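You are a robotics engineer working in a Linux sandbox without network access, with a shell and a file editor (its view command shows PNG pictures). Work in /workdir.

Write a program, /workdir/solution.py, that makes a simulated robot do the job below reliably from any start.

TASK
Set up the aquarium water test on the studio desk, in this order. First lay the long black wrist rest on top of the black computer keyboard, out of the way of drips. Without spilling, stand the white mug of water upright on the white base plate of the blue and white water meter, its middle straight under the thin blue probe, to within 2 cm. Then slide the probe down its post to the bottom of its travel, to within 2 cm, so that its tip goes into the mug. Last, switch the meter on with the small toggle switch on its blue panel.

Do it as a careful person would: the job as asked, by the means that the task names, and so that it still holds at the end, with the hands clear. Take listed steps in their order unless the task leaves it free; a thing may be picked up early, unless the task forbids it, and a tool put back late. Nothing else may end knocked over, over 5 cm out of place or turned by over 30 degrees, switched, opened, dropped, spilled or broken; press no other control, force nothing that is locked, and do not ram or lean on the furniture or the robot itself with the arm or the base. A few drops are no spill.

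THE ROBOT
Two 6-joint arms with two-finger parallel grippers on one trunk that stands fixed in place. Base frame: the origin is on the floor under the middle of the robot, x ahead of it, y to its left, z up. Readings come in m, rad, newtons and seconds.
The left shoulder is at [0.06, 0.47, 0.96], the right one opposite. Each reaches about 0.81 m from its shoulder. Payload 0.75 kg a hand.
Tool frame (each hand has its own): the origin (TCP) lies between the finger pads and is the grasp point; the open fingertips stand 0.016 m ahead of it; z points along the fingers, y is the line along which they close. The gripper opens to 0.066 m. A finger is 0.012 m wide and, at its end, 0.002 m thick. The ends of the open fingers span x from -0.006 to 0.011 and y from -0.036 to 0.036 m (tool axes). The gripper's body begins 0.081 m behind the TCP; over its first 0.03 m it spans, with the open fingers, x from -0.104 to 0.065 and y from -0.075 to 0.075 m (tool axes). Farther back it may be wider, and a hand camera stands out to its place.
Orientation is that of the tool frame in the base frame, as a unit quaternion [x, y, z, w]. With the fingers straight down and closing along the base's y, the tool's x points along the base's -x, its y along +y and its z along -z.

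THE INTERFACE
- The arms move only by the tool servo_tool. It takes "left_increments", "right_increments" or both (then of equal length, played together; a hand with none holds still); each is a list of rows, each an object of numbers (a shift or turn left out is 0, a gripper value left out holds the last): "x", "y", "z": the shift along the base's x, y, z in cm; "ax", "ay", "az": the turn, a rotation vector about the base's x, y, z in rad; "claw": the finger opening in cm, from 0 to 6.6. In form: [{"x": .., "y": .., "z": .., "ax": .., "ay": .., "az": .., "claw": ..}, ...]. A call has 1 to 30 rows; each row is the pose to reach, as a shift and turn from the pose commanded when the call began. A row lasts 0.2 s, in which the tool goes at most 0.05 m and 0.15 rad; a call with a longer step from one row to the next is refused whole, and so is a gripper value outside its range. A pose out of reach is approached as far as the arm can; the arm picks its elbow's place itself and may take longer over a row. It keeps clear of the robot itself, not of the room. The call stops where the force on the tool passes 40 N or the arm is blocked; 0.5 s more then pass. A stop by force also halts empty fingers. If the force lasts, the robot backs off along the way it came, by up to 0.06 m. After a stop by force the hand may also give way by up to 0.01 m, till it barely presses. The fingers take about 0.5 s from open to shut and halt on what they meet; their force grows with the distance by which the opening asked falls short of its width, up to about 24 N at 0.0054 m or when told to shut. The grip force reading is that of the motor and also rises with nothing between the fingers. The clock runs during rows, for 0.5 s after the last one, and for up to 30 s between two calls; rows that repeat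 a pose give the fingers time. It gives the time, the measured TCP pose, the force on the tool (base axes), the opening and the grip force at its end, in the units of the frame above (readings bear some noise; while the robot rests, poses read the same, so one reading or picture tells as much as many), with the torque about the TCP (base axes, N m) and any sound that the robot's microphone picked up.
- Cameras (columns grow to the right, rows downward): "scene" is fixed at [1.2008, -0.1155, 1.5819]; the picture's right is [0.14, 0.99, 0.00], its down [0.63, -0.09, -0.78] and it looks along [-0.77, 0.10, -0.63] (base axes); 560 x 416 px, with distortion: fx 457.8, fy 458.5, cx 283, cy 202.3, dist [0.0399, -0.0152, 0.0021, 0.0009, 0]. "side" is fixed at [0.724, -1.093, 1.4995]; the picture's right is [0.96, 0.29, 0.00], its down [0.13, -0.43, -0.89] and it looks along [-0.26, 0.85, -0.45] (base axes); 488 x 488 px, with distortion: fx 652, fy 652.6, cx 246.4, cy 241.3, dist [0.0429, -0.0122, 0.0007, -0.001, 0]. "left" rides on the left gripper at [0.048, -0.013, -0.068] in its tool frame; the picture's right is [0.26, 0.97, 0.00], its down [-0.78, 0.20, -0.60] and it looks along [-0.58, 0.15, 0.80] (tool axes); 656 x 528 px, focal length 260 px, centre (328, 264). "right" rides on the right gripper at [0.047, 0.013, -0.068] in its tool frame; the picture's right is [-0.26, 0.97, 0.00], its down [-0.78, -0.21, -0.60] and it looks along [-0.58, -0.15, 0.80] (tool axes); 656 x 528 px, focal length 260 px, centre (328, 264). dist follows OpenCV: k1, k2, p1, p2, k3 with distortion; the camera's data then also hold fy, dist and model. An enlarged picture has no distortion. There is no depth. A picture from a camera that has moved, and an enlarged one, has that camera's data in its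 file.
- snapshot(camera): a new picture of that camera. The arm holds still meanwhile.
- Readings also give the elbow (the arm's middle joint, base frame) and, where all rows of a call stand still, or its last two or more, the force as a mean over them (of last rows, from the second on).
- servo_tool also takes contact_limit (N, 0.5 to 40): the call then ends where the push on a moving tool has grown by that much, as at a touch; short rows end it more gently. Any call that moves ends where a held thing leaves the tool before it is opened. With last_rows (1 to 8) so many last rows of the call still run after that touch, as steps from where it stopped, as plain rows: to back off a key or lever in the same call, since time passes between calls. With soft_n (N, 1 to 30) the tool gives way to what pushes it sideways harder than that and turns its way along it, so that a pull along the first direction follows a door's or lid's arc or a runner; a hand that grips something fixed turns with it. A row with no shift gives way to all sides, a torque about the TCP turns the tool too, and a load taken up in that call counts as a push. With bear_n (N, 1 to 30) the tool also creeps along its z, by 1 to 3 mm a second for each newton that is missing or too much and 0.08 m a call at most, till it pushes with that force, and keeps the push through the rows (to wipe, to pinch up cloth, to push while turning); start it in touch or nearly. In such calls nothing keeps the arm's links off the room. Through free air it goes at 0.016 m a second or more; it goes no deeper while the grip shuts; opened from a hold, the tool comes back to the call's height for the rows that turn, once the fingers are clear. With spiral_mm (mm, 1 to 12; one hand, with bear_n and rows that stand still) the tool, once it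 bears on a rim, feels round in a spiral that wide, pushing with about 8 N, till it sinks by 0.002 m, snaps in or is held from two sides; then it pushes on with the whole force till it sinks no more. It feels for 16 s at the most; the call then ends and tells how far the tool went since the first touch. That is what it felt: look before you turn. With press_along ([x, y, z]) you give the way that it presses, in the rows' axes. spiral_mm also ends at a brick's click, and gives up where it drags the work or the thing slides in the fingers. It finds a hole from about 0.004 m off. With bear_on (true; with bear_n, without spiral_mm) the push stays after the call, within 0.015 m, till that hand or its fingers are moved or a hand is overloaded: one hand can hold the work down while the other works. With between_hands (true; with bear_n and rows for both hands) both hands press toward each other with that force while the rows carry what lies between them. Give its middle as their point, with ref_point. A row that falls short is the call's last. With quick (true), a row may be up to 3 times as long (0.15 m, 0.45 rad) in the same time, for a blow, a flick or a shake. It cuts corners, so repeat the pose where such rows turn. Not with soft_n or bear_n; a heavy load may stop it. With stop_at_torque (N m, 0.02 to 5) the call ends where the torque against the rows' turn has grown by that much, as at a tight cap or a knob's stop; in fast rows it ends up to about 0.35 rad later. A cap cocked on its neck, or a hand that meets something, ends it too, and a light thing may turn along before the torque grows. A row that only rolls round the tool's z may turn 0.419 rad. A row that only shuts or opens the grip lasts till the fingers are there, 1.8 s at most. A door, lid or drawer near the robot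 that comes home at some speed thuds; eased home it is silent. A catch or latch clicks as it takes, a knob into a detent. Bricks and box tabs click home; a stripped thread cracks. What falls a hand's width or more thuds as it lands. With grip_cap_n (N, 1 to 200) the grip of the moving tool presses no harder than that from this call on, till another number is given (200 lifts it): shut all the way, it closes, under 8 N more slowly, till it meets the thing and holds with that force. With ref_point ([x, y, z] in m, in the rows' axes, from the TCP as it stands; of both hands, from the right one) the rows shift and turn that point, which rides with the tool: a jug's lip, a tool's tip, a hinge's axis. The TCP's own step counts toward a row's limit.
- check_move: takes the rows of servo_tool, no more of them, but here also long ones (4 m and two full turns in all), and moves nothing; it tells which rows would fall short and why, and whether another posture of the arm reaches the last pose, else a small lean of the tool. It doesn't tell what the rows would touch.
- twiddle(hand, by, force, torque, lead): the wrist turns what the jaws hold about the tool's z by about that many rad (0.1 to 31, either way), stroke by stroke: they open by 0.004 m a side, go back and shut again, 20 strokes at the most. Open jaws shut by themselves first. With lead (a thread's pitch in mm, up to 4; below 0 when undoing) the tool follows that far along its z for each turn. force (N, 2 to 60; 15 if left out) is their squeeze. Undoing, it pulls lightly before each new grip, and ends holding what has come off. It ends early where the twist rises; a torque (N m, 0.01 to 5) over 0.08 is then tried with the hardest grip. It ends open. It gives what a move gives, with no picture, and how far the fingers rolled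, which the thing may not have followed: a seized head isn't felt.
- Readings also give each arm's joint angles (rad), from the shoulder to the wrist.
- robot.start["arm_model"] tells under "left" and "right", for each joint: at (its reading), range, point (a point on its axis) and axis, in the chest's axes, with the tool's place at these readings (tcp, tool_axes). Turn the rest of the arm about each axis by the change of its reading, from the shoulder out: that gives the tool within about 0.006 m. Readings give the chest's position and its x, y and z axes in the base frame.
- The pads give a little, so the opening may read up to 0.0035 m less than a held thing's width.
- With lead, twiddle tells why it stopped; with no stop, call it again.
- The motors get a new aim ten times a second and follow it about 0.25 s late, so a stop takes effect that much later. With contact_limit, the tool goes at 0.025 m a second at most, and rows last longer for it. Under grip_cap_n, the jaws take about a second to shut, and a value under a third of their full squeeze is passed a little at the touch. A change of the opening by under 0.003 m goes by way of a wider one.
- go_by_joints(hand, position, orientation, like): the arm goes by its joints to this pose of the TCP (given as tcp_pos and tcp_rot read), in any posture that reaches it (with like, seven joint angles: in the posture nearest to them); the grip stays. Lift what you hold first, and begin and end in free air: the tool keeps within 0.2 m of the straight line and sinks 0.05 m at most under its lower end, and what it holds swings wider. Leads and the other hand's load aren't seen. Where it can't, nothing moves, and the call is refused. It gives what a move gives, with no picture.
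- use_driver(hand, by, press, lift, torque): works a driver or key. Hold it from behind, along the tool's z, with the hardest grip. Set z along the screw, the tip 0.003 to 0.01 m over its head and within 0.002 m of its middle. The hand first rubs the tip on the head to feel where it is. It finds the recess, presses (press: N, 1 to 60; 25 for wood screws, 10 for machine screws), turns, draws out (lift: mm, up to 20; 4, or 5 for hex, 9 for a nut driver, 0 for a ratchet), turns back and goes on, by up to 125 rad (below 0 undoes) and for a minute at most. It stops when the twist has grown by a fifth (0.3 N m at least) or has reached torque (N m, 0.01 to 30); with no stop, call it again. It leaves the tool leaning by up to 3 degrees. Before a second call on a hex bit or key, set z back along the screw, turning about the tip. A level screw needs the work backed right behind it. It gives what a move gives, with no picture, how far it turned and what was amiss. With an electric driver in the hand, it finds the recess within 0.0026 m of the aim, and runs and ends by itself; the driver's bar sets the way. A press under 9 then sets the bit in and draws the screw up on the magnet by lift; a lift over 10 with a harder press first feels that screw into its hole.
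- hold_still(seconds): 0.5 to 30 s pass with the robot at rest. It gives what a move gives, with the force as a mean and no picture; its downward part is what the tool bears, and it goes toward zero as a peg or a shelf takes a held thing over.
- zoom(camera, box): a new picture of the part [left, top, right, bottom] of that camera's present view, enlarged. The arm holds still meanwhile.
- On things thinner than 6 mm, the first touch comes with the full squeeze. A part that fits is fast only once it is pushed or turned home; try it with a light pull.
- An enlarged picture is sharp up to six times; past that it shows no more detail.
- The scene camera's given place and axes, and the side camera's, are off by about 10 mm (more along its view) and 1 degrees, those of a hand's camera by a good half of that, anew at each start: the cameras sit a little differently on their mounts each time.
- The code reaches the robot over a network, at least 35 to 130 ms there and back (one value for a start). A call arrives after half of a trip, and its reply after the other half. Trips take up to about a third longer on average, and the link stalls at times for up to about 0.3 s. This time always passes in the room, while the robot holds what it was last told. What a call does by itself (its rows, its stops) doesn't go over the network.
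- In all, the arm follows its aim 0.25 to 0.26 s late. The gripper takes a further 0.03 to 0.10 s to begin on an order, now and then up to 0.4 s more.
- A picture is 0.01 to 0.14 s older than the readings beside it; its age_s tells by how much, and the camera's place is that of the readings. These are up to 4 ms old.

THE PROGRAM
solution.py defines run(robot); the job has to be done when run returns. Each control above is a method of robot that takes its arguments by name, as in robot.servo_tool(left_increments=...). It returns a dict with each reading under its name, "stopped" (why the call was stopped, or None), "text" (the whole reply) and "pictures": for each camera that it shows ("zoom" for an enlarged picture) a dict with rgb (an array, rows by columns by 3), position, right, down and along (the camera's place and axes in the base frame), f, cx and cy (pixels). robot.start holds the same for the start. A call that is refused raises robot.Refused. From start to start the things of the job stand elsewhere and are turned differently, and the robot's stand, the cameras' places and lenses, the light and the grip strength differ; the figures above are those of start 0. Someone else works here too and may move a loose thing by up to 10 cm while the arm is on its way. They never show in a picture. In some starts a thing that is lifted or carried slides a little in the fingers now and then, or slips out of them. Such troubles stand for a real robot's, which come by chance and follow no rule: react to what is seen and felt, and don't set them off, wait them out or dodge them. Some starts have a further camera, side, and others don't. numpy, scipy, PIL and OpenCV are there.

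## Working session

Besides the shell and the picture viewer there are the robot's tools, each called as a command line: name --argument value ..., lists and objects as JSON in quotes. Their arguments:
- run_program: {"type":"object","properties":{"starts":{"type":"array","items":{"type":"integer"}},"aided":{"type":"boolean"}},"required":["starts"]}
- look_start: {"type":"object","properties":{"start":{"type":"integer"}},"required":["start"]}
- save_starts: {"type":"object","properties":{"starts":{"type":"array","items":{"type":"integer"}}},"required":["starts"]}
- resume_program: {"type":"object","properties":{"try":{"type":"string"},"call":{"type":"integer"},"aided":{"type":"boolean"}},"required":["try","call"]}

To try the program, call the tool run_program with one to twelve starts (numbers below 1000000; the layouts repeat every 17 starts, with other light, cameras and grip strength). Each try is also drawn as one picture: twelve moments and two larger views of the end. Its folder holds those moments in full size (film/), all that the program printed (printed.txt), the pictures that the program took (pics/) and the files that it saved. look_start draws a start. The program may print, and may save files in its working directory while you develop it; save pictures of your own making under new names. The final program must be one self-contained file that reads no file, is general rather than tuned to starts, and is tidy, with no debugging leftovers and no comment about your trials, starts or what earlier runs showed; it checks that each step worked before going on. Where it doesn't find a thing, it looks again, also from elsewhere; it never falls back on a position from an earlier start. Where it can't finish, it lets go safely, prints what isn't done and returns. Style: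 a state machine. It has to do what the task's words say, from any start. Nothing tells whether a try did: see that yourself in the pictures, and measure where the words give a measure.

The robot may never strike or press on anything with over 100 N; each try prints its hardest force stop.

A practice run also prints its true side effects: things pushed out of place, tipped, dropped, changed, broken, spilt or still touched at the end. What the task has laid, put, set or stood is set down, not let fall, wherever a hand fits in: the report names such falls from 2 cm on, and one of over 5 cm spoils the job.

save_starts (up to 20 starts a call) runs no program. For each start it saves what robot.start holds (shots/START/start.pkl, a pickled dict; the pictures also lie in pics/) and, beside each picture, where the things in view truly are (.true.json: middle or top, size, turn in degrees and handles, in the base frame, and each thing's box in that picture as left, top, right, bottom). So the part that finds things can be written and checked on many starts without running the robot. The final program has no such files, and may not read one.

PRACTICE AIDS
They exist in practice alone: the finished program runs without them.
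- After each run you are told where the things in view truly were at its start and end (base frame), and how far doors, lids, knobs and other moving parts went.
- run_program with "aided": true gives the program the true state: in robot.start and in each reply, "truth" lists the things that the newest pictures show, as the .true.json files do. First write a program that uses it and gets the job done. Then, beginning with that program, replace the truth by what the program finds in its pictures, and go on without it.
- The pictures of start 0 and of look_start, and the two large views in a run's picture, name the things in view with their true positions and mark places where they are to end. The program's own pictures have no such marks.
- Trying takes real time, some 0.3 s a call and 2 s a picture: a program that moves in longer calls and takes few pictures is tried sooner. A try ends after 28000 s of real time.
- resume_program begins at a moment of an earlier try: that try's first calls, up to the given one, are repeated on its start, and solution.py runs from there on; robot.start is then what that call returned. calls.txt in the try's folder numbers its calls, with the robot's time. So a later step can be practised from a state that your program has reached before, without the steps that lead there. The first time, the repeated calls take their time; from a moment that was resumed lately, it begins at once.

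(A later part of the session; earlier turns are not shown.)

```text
truly, at the end (base frame, m): wrist rest middle [0.451, 0.251, 0.798], turned -81.0 degrees; computer keyboard middle [0.625, 0.272, 0.801], turned -89.0 degrees; mug middle [0.423, -0.211, 0.837], turned -90.0 degrees; water meter sample stand top [0.57, -0.296, 0.802], turned -90.0 degrees; water meter probe middle [0.598, -0.296, 1.03], slid to 0.0011 (shut 0.0, open 0.103); water meter power switch middle [0.549, -0.386, 0.854], turned to -0.0 degrees (shut 0.0, open 50.0); water meter read button middle [0.555, -0.433, 0.845], slid to -0.0 (shut 0.0, open 0.002); water meter middle [0.585, -0.351, 0.931], turned -90.0 degrees; stage piano a sharp six key middle [0.377, -0.414, 0.736], turned to -0.0 degrees (shut 0.0, open 3.0); stage piano g sharp six key middle [0.377, -0.388, 0.736], turned to -0.0 degrees (shut 0.0, open 3.0); stage piano f sharp six key middle [0.377, -0.361, 0.736], turned to -0.0 degrees (shut 0.0, open 3.0); stage piano c sharp seven key middle [0.377, -0.456, 0.736], turned to -0.0 degrees (shut 0.0, open 3.0); stage piano d sharp seven key middle [0.377, -0.484, 0.736], turned to -0.0 degrees (shut 0.0, open 3.0); stage piano d sharp six key middle [0.377, -0.319, 0.736], turned to -0.0 degrees (shut 0.0, open 3.0); stage piano c sharp six key middle [0.377, -0.291, 0.736], turned to -0.0 degrees (shut 0.0, open 3.0); stage piano a six key middle [0.339, -0.4, 0.728], turned to -0.0 degrees (shut 0.0, open 3.0)
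truly, parts that move: water meter probe slides from 0 (shut) to 103 (open) mm: 1.1 at the start, 1.1 to 1.1 on the way, 1.1 at the end; water meter power switch turns from 0 (shut) to 50 (open) degrees: -0 at the start, -0 to -0 on the way, -0 at the end; stage piano f sharp one key turns from 0 (shut) to 3 (open) degrees: -0 at the start, -0 to -0 on the way, -0 at the end; stage piano g sharp one key turns from 0 (shut) to 3 (open) degrees: -0 at the start, -0 to -0 on the way, -0 at the end; stage piano d sharp one key turns from 0 (shut) to 3 (open) degrees: -0 at the start, -0 to -0 on the way, -0 at the end; stage piano f one key turns from 0 (shut) to 3 (open) degrees: -0 at the start, -0 to -0 on the way, -0 at the end; stage piano g one key turns from 0 (shut) to 3 (open) degrees: -0 at the start, -0 to -0 on the way, -0 at the end; stage piano e one key turns from 0 (shut) to 3 (open) degrees: -0 at the start, -0 to -0 on the way, -0 at the end

start 8: the program ran to its end; ended at 68 s after 39 calls; force stops 0; side effects: none; picture: runs/006_start8/film.png
truly, at the start (base frame, m): wrist rest middle [0.515, 0.33, 0.798], turned -89.0 degrees; computer keyboard middle [0.625, 0.322, 0.801], turned -89.0 degrees; mug middle [0.427, -0.126, 0.837], turned -90.0 degrees; water meter sample stand top [0.57, -0.246, 0.802], turned -90.0 degrees; water meter probe middle [0.598, -0.246, 1.03], slid to 0.0011 (shut 0.0, open 0.103); water meter power switch middle [0.55, -0.336, 0.854], turned to -0.0 degrees (shut 0.0, open 50.0); stage piano a sharp one key middle [0.377, 0.462, 0.736], turned to -0.0 degrees (shut 0.0, open 3.0); stage piano g sharp one key middle [0.377, 0.488, 0.736], turned to -0.0 degrees (shut 0.0, open 3.0);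 stage piano a one key middle [0.339, 0.476, 0.728], turned to -0.0 degrees (shut 0.0, open 3.0); stage piano f sharp one key middle [0.377, 0.515, 0.736], turned to -0.0 degrees (shut 0.0, open 3.0); stage piano b one key middle [0.34, 0.451, 0.728], turned to -0.0 degrees (shut 0.0, open 3.0); stage piano c sharp two key middle [0.377, 0.42, 0.736], turned to -0.0 degrees (shut 0.0, open 3.0); stage piano g one key middle [0.339, 0.501, 0.728], turned to -0.0 degrees (shut 0.0, open 3.0); stage piano c two key middle [0.341, 0.432, 0.728], turned to -0.0 degrees (shut 0.0, open 3.0); stage piano f one key middle [0.34, 0.526, 0.728], turned to -0.0 degrees (shut 0.0, open 3.0); stage piano d sharp two key middle [0.377, 0.392, 0.736], turned to -0.0 degrees (shut 0.0, open 3.0)
truly, at the end (base frame, m): wrist rest middle [0.515, 0.33, 0.798], turned -89.0 degrees; computer keyboard middle [0.625, 0.322, 0.801], turned -89.0 degrees; mug middle [0.427, -0.126, 0.837], turned -90.0 degrees; water meter sample stand top [0.57, -0.246, 0.802], turned -90.0 degrees; water meter probe middle [0.598, -0.246, 1.03], slid to 0.0011 (shut 0.0, open 0.103); water meter power switch middle [0.55, -0.336, 0.854], turned to -0.0 degrees (shut 0.0, open 50.0); water meter read button middle [0.555, -0.383, 0.845], slid to -0.0 (shut 0.0, open 0.002); water meter middle [0.585, -0.301, 0.931], turned -90.0 degrees; stage piano g sharp six key middle [0.377, -0.338, 0.736], turned to -0.0 degrees (shut 0.0, open 3.0); stage piano a sharp six key middle [0.377, -0.364, 0.736], turned to -0.0 degrees (shut 0.0, open 3.0); stage piano f sharp six key middle [0.377, -0.311, 0.736], turned to -0.0 degrees (shut 0.0, open 3.0); stage piano c sharp seven key middle [0.377, -0.406, 0.736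], turned to -0.0 degrees (shut 0.0, open 3.0); stage piano d sharp six key middle [0.377, -0.269, 0.736], turned to -0.0 degrees (shut 0.0, open 3.0); stage piano d sharp seven key middle [0.377, -0.434, 0.736], turned to -0.0 degrees (shut 0.0, open 3.0); stage piano c sharp six key middle [0.377, -0.241, 0.736], turned to -0.0 degrees (shut 0.0, open 3.0); stage piano a six key middle [0.339, -0.35, 0.728], turned to -0.0 degrees (shut 0.0, open 3.0)
truly, parts that move: water meter probe slides from 0 (shut) to 103 (open) mm: 1.1 at the start, 1.1 to 1.1 on the way, 1.1 at the end; water meter power switch turns from 0 (shut) to 50 (open) degrees: -0 at the start, -0 to -0 on the way, -0 at the end; stage piano a sharp one key turns from 0 (shut) to 3 (open) degrees: -0 at the start, -0 to -0 on the way, -0 at the end; stage piano g sharp one key turns from 0 (shut) to 3 (open) degrees: -0 at the start, -0 to -0 on the way, -0 at the end; stage piano a one key turns from 0 (shut) to 3 (open) degrees: -0 at the start, -0 to -0 on the way, -0 at the end; stage piano f sharp one key turns from 0 (shut) to 3 (open) degrees: -0 at the start, -0 to -0 on the way, -0 at the end; stage piano b one key turns from 0 (shut) to 3 (open) degrees: -0 at the start, -0 to -0 on the way, -0 at the end; stage piano c sharp two key turns from 0 (shut) to 3 (open) degrees: -0 at the start, -0 to -0 on the way, -0 at the end

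start 9: the program ran to its end; ended at 68 s after 39 calls; force stops 0; side effects: none; picture: runs/006_start9/film.png
truly, at the start (base frame, m): wrist rest middle [0.465, 0.33, 0.798], turned -89.0 degrees; computer keyboard middle [0.575, 0.322, 0.801], turned -89.0 degrees; mug middle [0.383, -0.199, 0.837], turned -90.0 degrees; water meter sample stand top [0.52, -0.246, 0.802], turned -90.0 degrees; water meter probe middle [0.548, -0.246, 1.03], slid to 0.0011 (shut 0.0, open 0.103); water meter power switch middle [0.499, -0.336, 0.854], turned to -0.0 degrees (shut 0.0, open 50.0); computer keyboard space bar key middle [0.519, 0.396, 0.806], slid to -0.0 (shut 0.0, open 0.002); stage piano a sharp one key middle [0.327, 0.462, 0.736], turned to -0.0 degrees (shut 0.0, open 3.0); stage piano g sharp one key middle [0.327, 0.488, 0.736], turned to -0.0 degrees (shut 0.0, open 3.0); water meter read button middle [0.505, -0.383, 0.845], slid to -0.0 (shut 0.0, open 0.002); stage piano f sharp one key middle [0.327, 0.515, 0.736], turned to -0.0 degrees (shut 0.0, open 3.0); computer keyboard z key middle [0.539, 0.504, 0.806], slid to -0.0 (shut 0.0, open 0.002); stage piano c sharp two key middle [0.327, 0.42, 0.736], turned to -0.0 degrees (shut 0.0, open 3.0); stage piano a sharp five key middle [0.327, -0.199, 0.736], turned to -0.0 degrees (shut 0.0, open 3.0); stage piano g sharp five key middle [0.327, -0.173, 0.736], turned to -0.0 degrees (shut 0.0, open 3.0); stage piano f sharp five key middle [0.327, -0.146, 0.736], turned to -0.0 degrees (shut 0.0, open 3.0)
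truly, at the end (base frame, m): wrist rest middle [0.465, 0.33, 0.798], turned -89.0 degrees; computer keyboard middle [0.575, 0.322, 0.801], turned -89.0 degrees; mug middle [0.383, -0.199, 0.837], turned -90.0 degrees; water meter sample stand top [0.52, -0.246, 0.802], turned -90.0 degrees; water meter probe middle [0.548, -0.246, 1.03], slid to 0.0011 (shut 0.0, open 0.103); water meter power switch middle [0.499, -0.336, 0.854], turned to -0.0 degrees (shut 0.0, open 50.0); water meter read button middle [0.505, -0.383, 0.845], slid to -0.0 (shut 0.0, open 0.002); water meter middle [0.535, -0.301, 0.931], turned -90.0 degrees; stage piano g sharp six key middle [0.327, -0.338, 0.736], turned to -0.0 degrees (shut 0.0, open 3.0); stage piano a sharp six key middle [0.327, -0.364, 0.736], turned to -0.0 degrees (shut 0.0, open 3.0); stage piano f sharp six key middle [0.327, -0.311, 0.736], turned to -0.0 degrees (shut 0.0, open 3.0); stage piano c sharp seven key middle [0.327, -0.406, 0.736], turned to -0.0 degrees (shut 0.0, open 3.0); stage piano d sharp six key middle [0.327, -0.269, 0.736], turned to -0.0 degrees (shut 0.0, open 3.0); stage piano c sharp six key middle [0.327, -0.241, 0.736], turned to -0.0 degrees (shut 0.0, open 3.0); stage piano a six key middle [0.289, -0.35, 0.728], turned to -0.0 degrees (shut 0.0, open 3.0); stage piano g six key middle [0.289, -0.325, 0.728], turned to -0.0 degrees (shut 0.0, open 3.0)
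truly, parts that move: water meter probe slides from 0 (shut) to 103 (open) mm: 1.1 at the start, 1.1 to 1.1 on the way, 1.1 at the end; water meter power switch turns from 0 (shut) to 50 (open) degrees: -0 at the start, -0 to -0 on the way, -0 at the end; computer keyboard space bar key slides from 0 (shut) to 2 (open) mm: -0 at the start, -0 to -0 on the way, -0 at the end; stage piano a sharp one key turns from 0 (shut) to 3 (open) degrees: -0 at the start, -0 to -0 on the way, -0 at the end; stage piano g sharp one key turns from 0 (shut) to 3 (open) degrees: -0 at the start, -0 to -0 on the way, -0 at the end; water meter read button slides from 0 (shut) to 2 (open) mm: -0 at the start, -0 to -0 on the way, -0 at the end; stage piano f sharp one key turns from 0 (shut) to 3 (open) degrees: -0 at the start, -0 to -0 on the way, -0 at the end; computer keyboard z key slides from 0 (shut) to 2 (open) mm: -0 at the start, -0 to -0 on the way, -0 at the end

start 12: the program ran to its end; ended at 70 s after 39 calls; force stops 0; side effects: none; picture: runs/006_start12/film.png
truly, at the start (base frame, m): wrist rest middle [0.454, 0.387, 0.798], turned -81.0 degrees; computer keyboard middle [0.625, 0.322, 0.801], turned -89.0 degrees; mug middle [0.447, -0.243, 0.837], turned -90.0 degrees; water meter sample stand top [0.57, -0.246, 0.802], turned -90.0 degrees; water meter probe middle [0.598, -0.246, 1.03], slid to 0.0011 (shut 0.0, open 0.103); water meter power switch middle [0.549, -0.336, 0.854], turned to -0.0 degrees (shut 0.0, open 50.0); stage piano a sharp one key middle [0.377, 0.462, 0.736], turned to -0.0 degrees (shut 0.0, open 3.0); stage piano g sharp one key middle [0.377, 0.488, 0.736], turned to -0.0 degrees (shut 0.0, open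 3.0); stage piano a one key middle [0.34, 0.476, 0.728], turned to -0.0 degrees (shut 0.0, open 3.0); stage piano f sharp one key middle [0.377, 0.515, 0.736], turned to -0.0 degrees (shut 0.0, open 3.0); stage piano b one key middle [0.34, 0.45, 0.728], turned to -0.0 degrees (shut 0.0, open 3.0); stage piano c sharp two key middle [0.377, 0.42, 0.736], turned to -0.0 degrees (shut 0.0, open 3.0); stage piano g one key middle [0.34, 0.501, 0.728], turned to -0.0 degrees (shut 0.0, open 3.0); stage piano c two key middle [0.341, 0.431, 0.728], turned to -0.0 degrees (shut 0.0, open 3.0); stage piano f one key middle [0.34, 0.526, 0.728], turned to -0.0 degrees (shut 0.0, open 3.0); stage piano d sharp two key middle [0.377, 0.392, 0.736], turned to -0.0 degrees (shut 0.0, open 3.0)
truly, at the end (base frame, m): wrist rest middle [0.454, 0.387, 0.798], turned -81.0 degrees; computer keyboard middle [0.625, 0.322, 0.801], turned -89.0 degrees; mug middle [0.447, -0.243, 0.837], turned -90.0 degrees; water meter sample stand top [0.57, -0.246, 0.802], turned -90.0 degrees; water meter probe middle [0.598, -0.246, 1.03], slid to 0.0011 (shut 0.0, open 0.103); water meter power switch middle [0.549, -0.336, 0.854], turned to -0.0 degrees (shut 0.0, open 50.0); water meter read button middle [0.555, -0.383, 0.845], slid to -0.0 (shut 0.0, open 0.002); water meter middle [0.585, -0.301, 0.931], turned -90.0 degrees; stage piano g sharp six key middle [0.377, -0.338, 0.736], turned to -0.0 degrees (shut 0.0, open 3.0); stage piano a sharp six key middle [0.377, -0.364, 0.736], turned to -0.0 degrees (shut 0.0, open 3.0); stage piano f sharp six key middle [0.377, -0.311, 0.736], turned to -0.0 degrees (shut 0.0, open 3.0); stage piano c sharp seven key middle [0.377, -0.406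, 0.736], turned to -0.0 degrees (shut 0.0, open 3.0); stage piano d sharp six key middle [0.377, -0.269, 0.736], turned to -0.0 degrees (shut 0.0, open 3.0); stage piano c sharp six key middle [0.377, -0.241, 0.736], turned to -0.0 degrees (shut 0.0, open 3.0); stage piano a six key middle [0.339, -0.35, 0.728], turned to -0.0 degrees (shut 0.0, open 3.0); stage piano g six key middle [0.339, -0.325, 0.728], turned to -0.0 degrees (shut 0.0, open 3.0)
truly, parts that move: water meter probe slides from 0 (shut) to 103 (open) mm: 1.1 at the start, 1.1 to 1.1 on the way, 1.1 at the end; water meter power switch turns from 0 (shut) to 50 (open) degrees: -0 at the start, -0 to -0 on the way, -0 at the end; stage piano a sharp one key turns from 0 (shut) to 3 (open) degrees: -0 at the start, -0 to -0 on the way, -0 at the end; stage piano g sharp one key turns from 0 (shut) to 3 (open) degrees: -0 at the start, -0 to -0 on the way, -0 at the end; stage piano a one key turns from 0 (shut) to 3 (open) degrees: -0 at the start, -0 to -0 on the way, -0 at the end; stage piano f sharp one key turns from 0 (shut) to 3 (open) degrees: -0 at the start, -0 to -0 on the way, -0 at the end; stage piano b one key turns from 0 (shut) to 3 (open) degrees: -0 at the start, -0 to -0 on the way, -0 at the end; stage piano c sharp two key turns from 0 (shut) to 3 (open) degrees: -0 at the start, -0 to -0 on the way, -0 at the end

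start 13: the program ran to its end; ended at 69 s after 39 calls; force stops 0; side effects: none; picture: runs/006_start13/film.png
truly, at the start (base frame, m): wrist rest middle [0.369, 0.441, 0.798], turned 80.0 degrees; computer keyboard middle [0.575, 0.372, 0.801], turned -89.0 degrees; mug middle [0.396, -0.097, 0.837], turned -90.0 degrees; water meter sample stand top [0.52, -0.196, 0.802], turned -90.0 degrees; water meter probe middle [0.548, -0.196, 1.03], slid to 0.0011 (shut 0.0, open 0.103); water meter power switch middle [0.499, -0.286, 0.854], turned to -0.0 degrees (shut 0.0, open 50.0); water meter read button middle [0.505, -0.333, 0.845], slid to -0.0 (shut 0.0, open 0.002); stage piano d sharp four key middle [0.327, 0.111, 0.736], turned to -0.0 degrees (shut 0.0, open 3.0); stage piano f sharp four key middle [0.327, 0.069, 0.736], turned to -0.0 degrees (shut 0.0, open 3.0); stage piano c sharp six key middle [0.327, -0.191, 0.736], turned to -0.0 degrees (shut 0.0, open 3.0); stage piano c sharp four key middle [0.327, 0.139, 0.736], turned to -0.0 degrees (shut 0.0, open 3.0); stage piano a sharp five key middle [0.327, -0.149, 0.736], turned to -0.0 degrees (shut 0.0, open 3.0); stage piano g sharp four key middle [0.327, 0.043, 0.736], turned to -0.0 degrees (shut 0.0, open 3.0); water meter middle [0.535, -0.251, 0.931], turned -90.0 degrees; stage piano d sharp six key middle [0.327, -0.219, 0.736], turned to -0.0 degrees (shut 0.0, open 3.0); stage piano e four key middle [0.291, 0.099, 0.728], turned to -0.0 degrees (shut 0.0, open 3.0)
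truly, at the end (base frame, m): wrist rest middle [0.369, 0.441, 0.798], turned 80.0 degrees; computer keyboard middle [0.575, 0.372, 0.801], turned -89.0 degrees; mug middle [0.396, -0.097, 0.837], turned -90.0 degrees; water meter sample stand top [0.52, -0.196, 0.802], turned -90.0 degrees; water meter probe middle [0.548, -0.196, 1.03], slid to 0.0011 (shut 0.0, open 0.103); water meter power switch middle [0.499, -0.286, 0.854], turned to -0.0 degrees (shut 0.0, open 50.0); water meter read button middle [0.505, -0.333, 0.845], slid to -0.0 (shut 0.0, open 0.002); water meter middle [0.535, -0.251, 0.931], turned -90.0 degrees; stage piano g sharp six key middle [0.327, -0.288, 0.736], turned to -0.0 degrees (shut 0.0, open 3.0); stage piano a sharp six key middle [0.327, -0.314, 0.736], turned to -0.0 degrees (shut 0.0, open 3.0); stage piano f sharp six key middle [0.327, -0.261, 0.736], turned to -0.0 degrees (shut 0.0, open 3.0); stage piano c sharp seven key middle [0.327, -0.356, 0.736], turned to -0.0 degrees (shut 0.0, open 3.0); stage piano d sharp six key middle [0.327, -0.219, 0.736], turned to -0.0 degrees (shut 0.0, open 3.0); stage piano c sharp six key middle [0.327, -0.191, 0.736], turned to -0.0 degrees (shut 0.0, open 3.0); stage piano a six key middle [0.289, -0.3, 0.728], turned to -0.0 degrees (shut 0.0, open 3.0); stage piano g six key middle [0.289, -0.275, 0.728], turned to -0.0 degrees (shut 0.0, open 3.0)
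truly, parts that move: water meter probe slides from 0 (shut) to 103 (open) mm: 1.1 at the start, 1.1 to 1.1 on the way, 1.1 at the end; water meter power switch turns from 0 (shut) to 50 (open) degrees: -0 at the start, -0 to -0 on the way, -0 at the end; water meter read button slides from 0 (shut) to 2 (open) mm: -0 at the start, -0 to -0 on the way, -0 at the end; stage piano d sharp four key turns from 0 (shut) to 3 (open) degrees: -0 at the start, -0 to -0 on the way, -0 at the end; stage piano f sharp four key turns from 0 (shut) to 3 (open) degrees: -0 at the start, -0 to -0 on the way, -0 at the end; stage piano c sharp six key turns from 0 (shut) to 3 (open) degrees: -0 at the start, -0 to -0 on the way, -0 at the end; stage piano c sharp four key turns from 0 (shut) to 3 (open) degrees: -0 at the start, -0 to -0 on the way, -0 at the end; stage piano a sharp five key turns from 0 (shut) to 3 (open) degrees: -0 at the start, -0 to -0 on the way, -0 at the end

start 14: the program ran to its end; ended at 68 s after 39 calls; force stops 0; side effects: none; picture: runs/006_start14/film.png
truly, at the start (base frame, m): wrist rest middle [0.406, 0.217, 0.798], turned 88.0 degrees; computer keyboard middle [0.551, 0.246, 0.801], turned 94.0 degrees; mug middle [0.389, -0.244, 0.837], turned -90.0 degrees; water meter sample stand top [0.52, -0.296, 0.802], turned -90.0 degrees; water meter probe middle [0.548, -0.296, 1.03], slid to 0.0011 (shut 0.0, open 0.103); water meter power switch middle [0.499, -0.386, 0.854], turned to -0.0 degrees (shut 0.0, open 50.0); stage piano f sharp one key middle [0.327, 0.465, 0.736], turned to -0.0 degrees (shut 0.0, open 3.0); stage piano g sharp one key middle [0.327, 0.438, 0.736], turned to -0.0 degrees (shut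 0.0, open 3.0); stage piano d sharp one key middle [0.327, 0.507, 0.736], turned to -0.0 degrees (shut 0.0, open 3.0); stage piano a sharp one key middle [0.327, 0.412, 0.736], turned to -0.0 degrees (shut 0.0, open 3.0); stage piano c sharp one key middle [0.327, 0.535, 0.736], turned to -0.0 degrees (shut 0.0, open 3.0); stage piano f one key middle [0.29, 0.476, 0.728], turned to -0.0 degrees (shut 0.0, open 3.0); stage piano g sharp five key middle [0.327, -0.223, 0.736], turned to -0.0 degrees (shut 0.0, open 3.0); stage piano g one key middle [0.29, 0.451, 0.728], turned to -0.0 degrees (shut 0.0, open 3.0); stage piano e one key middle [0.291, 0.495, 0.728], turned to -0.0 degrees (shut 0.0, open 3.0); stage piano a sharp five key middle [0.327, -0.249, 0.736], turned to -0.0 degrees (shut 0.0, open 3.0)
truly, at the end (base frame, m): wrist rest middle [0.406, 0.217, 0.798], turned 88.0 degrees; computer keyboard middle [0.551, 0.246, 0.801], turned 94.0 degrees; mug middle [0.389, -0.244, 0.837], turned -90.0 degrees; water meter sample stand top [0.52, -0.296, 0.802], turned -90.0 degrees; water meter probe middle [0.548, -0.296, 1.03], slid to 0.0011 (shut 0.0, open 0.103); water meter power switch middle [0.499, -0.386, 0.854], turned to -0.0 degrees (shut 0.0, open 50.0); water meter read button middle [0.505, -0.433, 0.845], slid to -0.0 (shut 0.0, open 0.002); water meter middle [0.535, -0.351, 0.931], turned -90.0 degrees; stage piano g sharp six key middle [0.327, -0.388, 0.736], turned to -0.0 degrees (shut 0.0, open 3.0); stage piano a sharp six key middle [0.327, -0.414, 0.736], turned to -0.0 degrees (shut 0.0, open 3.0); stage piano f sharp six key middle [0.327, -0.361, 0.736], turned to -0.0 degrees (shut 0.0, open 3.0); stage piano c sharp seven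 key middle [0.327, -0.456, 0.736], turned to -0.0 degrees (shut 0.0, open 3.0); stage piano d sharp six key middle [0.327, -0.319, 0.736], turned to -0.0 degrees (shut 0.0, open 3.0); stage piano d sharp seven key middle [0.327, -0.484, 0.736], turned to -0.0 degrees (shut 0.0, open 3.0); stage piano a six key middle [0.289, -0.4, 0.728], turned to -0.0 degrees (shut 0.0, open 3.0); stage piano g six key middle [0.289, -0.375, 0.728], turned to -0.0 degrees (shut 0.0, open 3.0)
truly, parts that move: water meter probe slides from 0 (shut) to 103 (open) mm: 1.1 at the start, 1.1 to 1.1 on the way, 1.1 at the end; water meter power switch turns from 0 (shut) to 50 (open) degrees: -0 at the start, -0 to -0 on the way, -0 at the end; stage piano f sharp one key turns from 0 (shut) to 3 (open) degrees: -0 at the start, -0 to -0 on the way, -0 at the end; stage piano g sharp one key turns from 0 (shut) to 3 (open) degrees: -0 at the start, -0 to -0 on the way, -0 at the end; stage piano d sharp one key turns from 0 (shut) to 3 (open) degrees: -0 at the start, -0 to -0 on the way, -0 at the end; stage piano a sharp one key turns from 0 (shut) to 3 (open) degrees: -0 at the start, -0 to -0 on the way, -0 at the end; stage piano c sharp one key turns from 0 (shut) to 3 (open) degrees: -0 at the start, -0 to -0 on the way, -0 at the end; stage piano f one key turns from 0 (shut) to 3 (open) degrees: -0 at the start, -0 to -0 on the way, -0 at the end

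start 16: the program ran to its end; ended at 68 s after 39 calls; force stops 0; side effects: none; picture: runs/006_start16/film.png
truly, at the start (base frame, m): wrist rest middle [0.385, 0.423, 0.798], turned -107.0 degrees; computer keyboard middle [0.575, 0.322, 0.801], turned -89.0 degrees; mug middle [0.381, -0.026, 0.837], turned -90.0 degrees; water meter sample stand top [0.52, -0.246, 0.802], turned -90.0 degrees; water meter probe middle [0.548, -0.246, 1.03], slid to 0.0011 (shut 0.0, open 0.103); water meter power switch middle [0.5, -0.336, 0.854], turned to -0.0 degrees (shut 0.0, open 50.0); computer keyboard space bar key middle [0.519, 0.396, 0.806], slid to -0.0 (shut 0.0, open 0.002); stage piano a sharp one key middle [0.327, 0.462, 0.736], turned to -0.0 degrees (shut 0.0, open 3.0); stage piano g sharp one key middle [0.327, 0.488, 0.736], turned to -0.0 degrees (shut 0.0, open 3.0); computer keyboard z key middle [0.539, 0.504, 0.806], slid to -0.0 (shut 0.0, open 0.002); stage piano f sharp one key middle [0.327, 0.515, 0.736], turned to -0.0 degrees (shut 0.0, open 3.0); stage piano c sharp two key middle [0.327, 0.42, 0.736], turned to -0.0 degrees (shut 0.0, open 3.0); stage piano a one key middle [0.289, 0.476, 0.728], turned to -0.0 degrees (shut 0.0, open 3.0); stage piano d sharp two key middle [0.327, 0.392, 0.736], turned to -0.0 degrees (shut 0.0, open 3.0); stage piano b one key middle [0.29, 0.451, 0.728], turned to -0.0 degrees (shut 0.0, open 3.0); stage piano g one key middle [0.289, 0.501, 0.728], turned to -0.0 degrees (shut 0.0, open 3.0)
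truly, at the end (base frame, m): wrist rest middle [0.385, 0.423, 0.798], turned -107.0 degrees; computer keyboard middle [0.575, 0.322, 0.801], turned -89.0 degrees; mug middle [0.381, -0.026, 0.837], turned -90.0 degrees; water meter sample stand top [0.52, -0.246, 0.802], turned -90.0 degrees; water meter probe middle [0.548, -0.246, 1.03], slid to 0.0011 (shut 0.0, open 0.103); water meter power switch middle [0.5, -0.336, 0.854], turned to -0.0 degrees (shut 0.0, open 50.0); water meter read button middle [0.505, -0.383, 0.845], slid to -0.0 (shut 0.0, open 0.002); water meter middle [0.535, -0.301, 0.931], turned -90.0 degrees; stage piano a sharp six key middle [0.327, -0.364, 0.736], turned to -0.0 degrees (shut 0.0, open 3.0); stage piano g sharp six key middle [0.327, -0.338, 0.736], turned to -0.0 degrees (shut 0.0, open 3.0); stage piano f sharp six key middle [0.327, -0.311, 0.736], turned to -0.0 degrees (shut 0.0, open 3.0); stage piano c sharp seven key middle [0.327, -0.406, 0.736], turned to -0.0 degrees (shut 0.0, open 3.0); stage piano d sharp seven key middle [0.327, -0.434, 0.736], turned to -0.0 degrees (shut 0.0, open 3.0); stage piano d sharp six key middle [0.327, -0.269, 0.736], turned to -0.0 degrees (shut 0.0, open 3.0); stage piano c sharp six key middle [0.327, -0.241, 0.736], turned to -0.0 degrees (shut 0.0, open 3.0); stage piano a six key middle [0.289, -0.35, 0.728], turned to -0.0 degrees (shut 0.0, open 3.0)
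truly, parts that move: water meter probe slides from 0 (shut) to 103 (open) mm: 1.1 at the start, 1.1 to 1.1 on the way, 1.1 at the end; water meter power switch turns from 0 (shut) to 50 (open) degrees: -0 at the start, -0 to -0 on the way, -0 at the end; computer keyboard space bar key slides from 0 (shut) to 2 (open) mm: -0 at the start, -0 to -0 on the way, -0 at the end; stage piano a sharp one key turns from 0 (shut) to 3 (open) degrees: -0 at the start, -0 to -0 on the way, -0 at the end; stage piano g sharp one key turns from 0 (shut) to 3 (open) degrees: -0 at the start, -0 to -0 on the way, -0 at the end; computer keyboard z key slides from 0 (shut) to 2 (open) mm: -0 at the start, -0 to -0 on the way, -0 at the end; stage piano f sharp one key turns from 0 (shut) to 3 (open) degrees: -0 at the start, -0 to -0 on the way, -0 at the end; stage piano c sharp two key turns from 0 (shut) to 3 (open) degrees: -0 at the start, -0 to -0 on the way, -0 at the end
```

```bash
cd /workdir; ls; ls src dev runs; cat src/a_head.py src/b_arm.py
```

```text
dev
pics
runs
shots
solution.py
src
start0
dev:
an1.py
an2.py
an3.py
an4.py
an5.py
an6.py
an7.py
an8.py
base.py
kin.py
m1.png
m2.png
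mont.py
plot.py
rec.py
summ.py
t1.py
t2.py
vis.py

runs:
002_start0
003_start4
004_start4
005_start1
006_start0
006_start12
006_start13
006_start14
006_start16
006_start2
006_start3
006_start5
006_start6
006_start7
006_start8
006_start9

src:
a_head.py
b_arm.py
"""Sets up the aquarium water test: wrist rest, mug, probe, switch."""
import cv2
import numpy as np
from scipy.optimize import least_squares
from scipy.spatial.transform import Rotation

X, Y, Z = np.eye(3)


def turn(vector):
    return Rotation.from_rotvec(vector).as_matrix()


def turn_vector(matrix):
    return Rotation.from_matrix(matrix).as_rotvec()


def yawed(degrees):
    return turn(Z * np.radians(degrees))


def wrapped(degrees, period=360.0):
    return (degrees + period / 2) % period - period / 2


def pointing(heading, lean=0.0, roll=0.0):
    """Tool axes for fingers that point down and lean outward toward a heading (degrees)."""
    down = np.diag([-1.0, 1.0, -1.0])
    return yawed(heading) @ turn(-Y * np.radians(lean)) @ down @ yawed(roll)


class Trouble(Exception):
    """A step did not go as planned."""


# ---------------------------------------------------------------- arms

class Arm:
    """Moves one arm by its readings and makes up for the dead band of its joints."""

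    JOINTS = [0, 1, 3, 4, 5, 6]
    DEAD_BAND = np.array([0.003, 0.018, 0.009, 0.003, 0.005, 0.003])
    ROW_TIME = 0.2

    def __init__(self, robot, side):
        self.robot, self.side = robot, side
        model = robot.start["arm_model"][side]
        chest = np.array(robot.start["chest position"])
        chest_axes = np.array(robot.start["chest axes"]).T
        self.home = np.array(model["at"])[self.JOINTS]
        self.range = np.array(model["range"])[self.JOINTS]
        self.points = np.array(model["point"])[self.JOINTS] @ chest_axes.T + chest
        self.axes = np.array(model["axis"])[self.JOINTS] @ chest_axes.T
        self.home_pos = chest_axes @ model["tcp"] + chest
        self.home_rot = turn(turn_vector(chest_axes @ np.array(model["tool_axes"]).T))
        self.slack = np.zeros(6)
        self.read(robot.start)

    def read(self, reply):
        self.pos = np.array(reply[self.side + "_tcp_pos"])
        self.rot = Rotation.from_quat(reply[self.side + "_tcp_rot"]).as_matrix()
        self.joints = np.array(reply[self.side + "_joint angles"])[self.JOINTS]
        self.width = reply[self.side + "_gripper_width"]
        self.force = np.array(reply[self.side + "_contact_force"])

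    def forward(self, joints):
        """The tool's position, axes and Jacobian at these joint angles."""
        rot, shift, points, axes = np.eye(3), np.zeros(3), [], []
        for point, axis, step in zip(self.points, self.axes, turn(self.axes * (joints - self.home)[:, None])):
            points.append(rot @ point + shift)
            axes.append(rot @ axis)
            shift = shift + rot @ (point - step @ point)
            rot = rot @ step
        pos = rot @ self.home_pos + shift
        return pos, rot @ self.home_rot, np.vstack([np.cross(axes, pos - np.array(points)).T, np.transpose(axes)])

    def solve(self, pos, rot, seed):
        """Joint angles near the seed for a pose, or None if it is out of reach."""
        joints = np.array(seed, float)
        for _ in range(60):
            at, axes, jacobian = self.forward(joints)
            miss = np.r_[pos - at, turn_vector(rot @ axes.T)]
            if np.abs(miss).max() < 2e-5:
                inside = (joints > self.range[:, 0] + 0.03) & (joints < self.range[:, 1] - 0.03)
                return joints if inside.all() and joints[2] > 0.3 else None
            step = np.linalg.solve(jacobian.T @ jacobian + 1e-6 * np.eye(6), jacobian.T @ miss)
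            joints += step / max(1.0, np.abs(step).max() / 0.3)
        return None

    def posture(self, pos, rot):
        """Joint angles for a pose with the elbow up and the wrist bent down, or None."""
        hand = self.solve(pos, rot, self.home)
        if hand is not None and hand[4] > 0:
            return hand
        for roll in (-2.0, 2.0, -1.0, 1.0):
            hand = self.solve(pos, rot, np.r_[self.home[0], 0.4, 1.5, 0.0, 1.2, roll])
            if hand is not None and hand[4] > 0:
                return hand
        return None

    def line(self, pos, rot=None, speed=0.12, **options):
        """Goes straight to a pose, starting and ending gently."""
        start, start_rot, _ = self.forward(self.joints)
        shift = pos - self.pos
        twist = np.zeros(3) if rot is None else turn_vector(rot @ self.rot.T)
        time = max(np.linalg.norm(shift), 0.25 * np.linalg.norm(twist)) / speed
        path = [self.joints]
        for share in self.eased(time):
            path.append(self.solve(start + share * shift, turn(share * twist) @ start_rot, path[-1]))
            if path[-1] is None:
                raise Trouble(f"the {self.side} hand cannot reach {np.round(pos, 3)}")
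        return self.play(path[1:], **options)

    def swing(self, pos, rot, **options):
        """Goes to a pose joint by joint, for large turns of the wrist in free air."""
        goal = self.posture(pos, rot)
        if goal is None:
            raise Trouble(f"the {self.side} hand cannot reach {np.round(pos, 3)}")
        way = goal - self.joints
        time = max(np.abs(way).max() / 0.5, np.linalg.norm(pos - self.pos) / 0.15)
        return self.play([self.joints + share * way for share in self.eased(time)], **options)

    def settle(self, pos, rot=None, within=0.001, **options):
        """Like line, and then corrects what is left."""
        rot = self.rot if rot is None else rot
        for _ in range(3):
            reply = self.line(pos, rot, **options)
            if reply["stopped"] or np.linalg.norm(pos - self.pos) < within:
                break
        return reply

    def eased(self, time):
        rows = max(2, int(np.ceil(time / self.ROW_TIME)) + 1)
        share = np.arange(1, rows + 1) / rows
        return share - 0.7 * np.sin(2 * np.pi * share) / (2 * np.pi)

    def play(self, path, claw=None, **options):
        """Follows a path of joint angles, each joint aimed ahead by its dead band."""
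        start, held, slack = self.joints, self.joints, self.slack
        aims = [start + slack]
        for joints in path:
            moves = np.abs(joints - held) > 0.0012
            slack = np.where(moves, np.sign(joints - held) * self.DEAD_BAND, slack)
            held = np.where(moves, joints, held)
            aims.append(joints + slack)
        poses = [self.forward(aims[0])[:2]]
        for before, aim in zip(aims, aims[1:]):
            pos, rot, _ = self.forward(aim)
            parts = int(max(np.linalg.norm(pos - poses[-1][0]) / 0.045,
                            np.linalg.norm(turn_vector(rot @ poses[-1][1].T)) / 0.135)) + 1
            poses += [self.forward(before + (aim - before) * (k + 1) / parts)[:2] for k in range(parts)]
        poses.append(poses[-1])
        for first in range(0, len(poses) - 1, 30):
            pos, rot = poses[first]
            rows = [dict(zip(("x", "y", "z", "ax", "ay", "az"),
                             np.r_[100 * (p - pos), turn_vector(r @ rot.T)].tolist()))
                    for p, r in poses[first + 1:first + 31]]
            reply = self.send(rows, claw, **options)
            if reply["stopped"]:
                self.slack = np.zeros(6)
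                return reply
        followed = (self.joints - start) * np.sign(slack) > 0.002
        self.slack = np.where(followed, slack, np.clip(aims[-1] - self.joints, -self.DEAD_BAND, self.DEAD_BAND))
        return reply

    def send(self, rows, claw, **options):
        if claw is not None:
            rows = [dict(row, claw=round(100 * claw, 3)) for row in rows]
        reply = self.robot.servo_tool(**{self.side + "_increments": rows}, **options)
        self.read(reply)
        return reply

    def grip(self, width, **options):
        """Sets the opening of the fingers and waits for them."""
        return self.send([{"x": 0.0}] * 4, width, **options)
```

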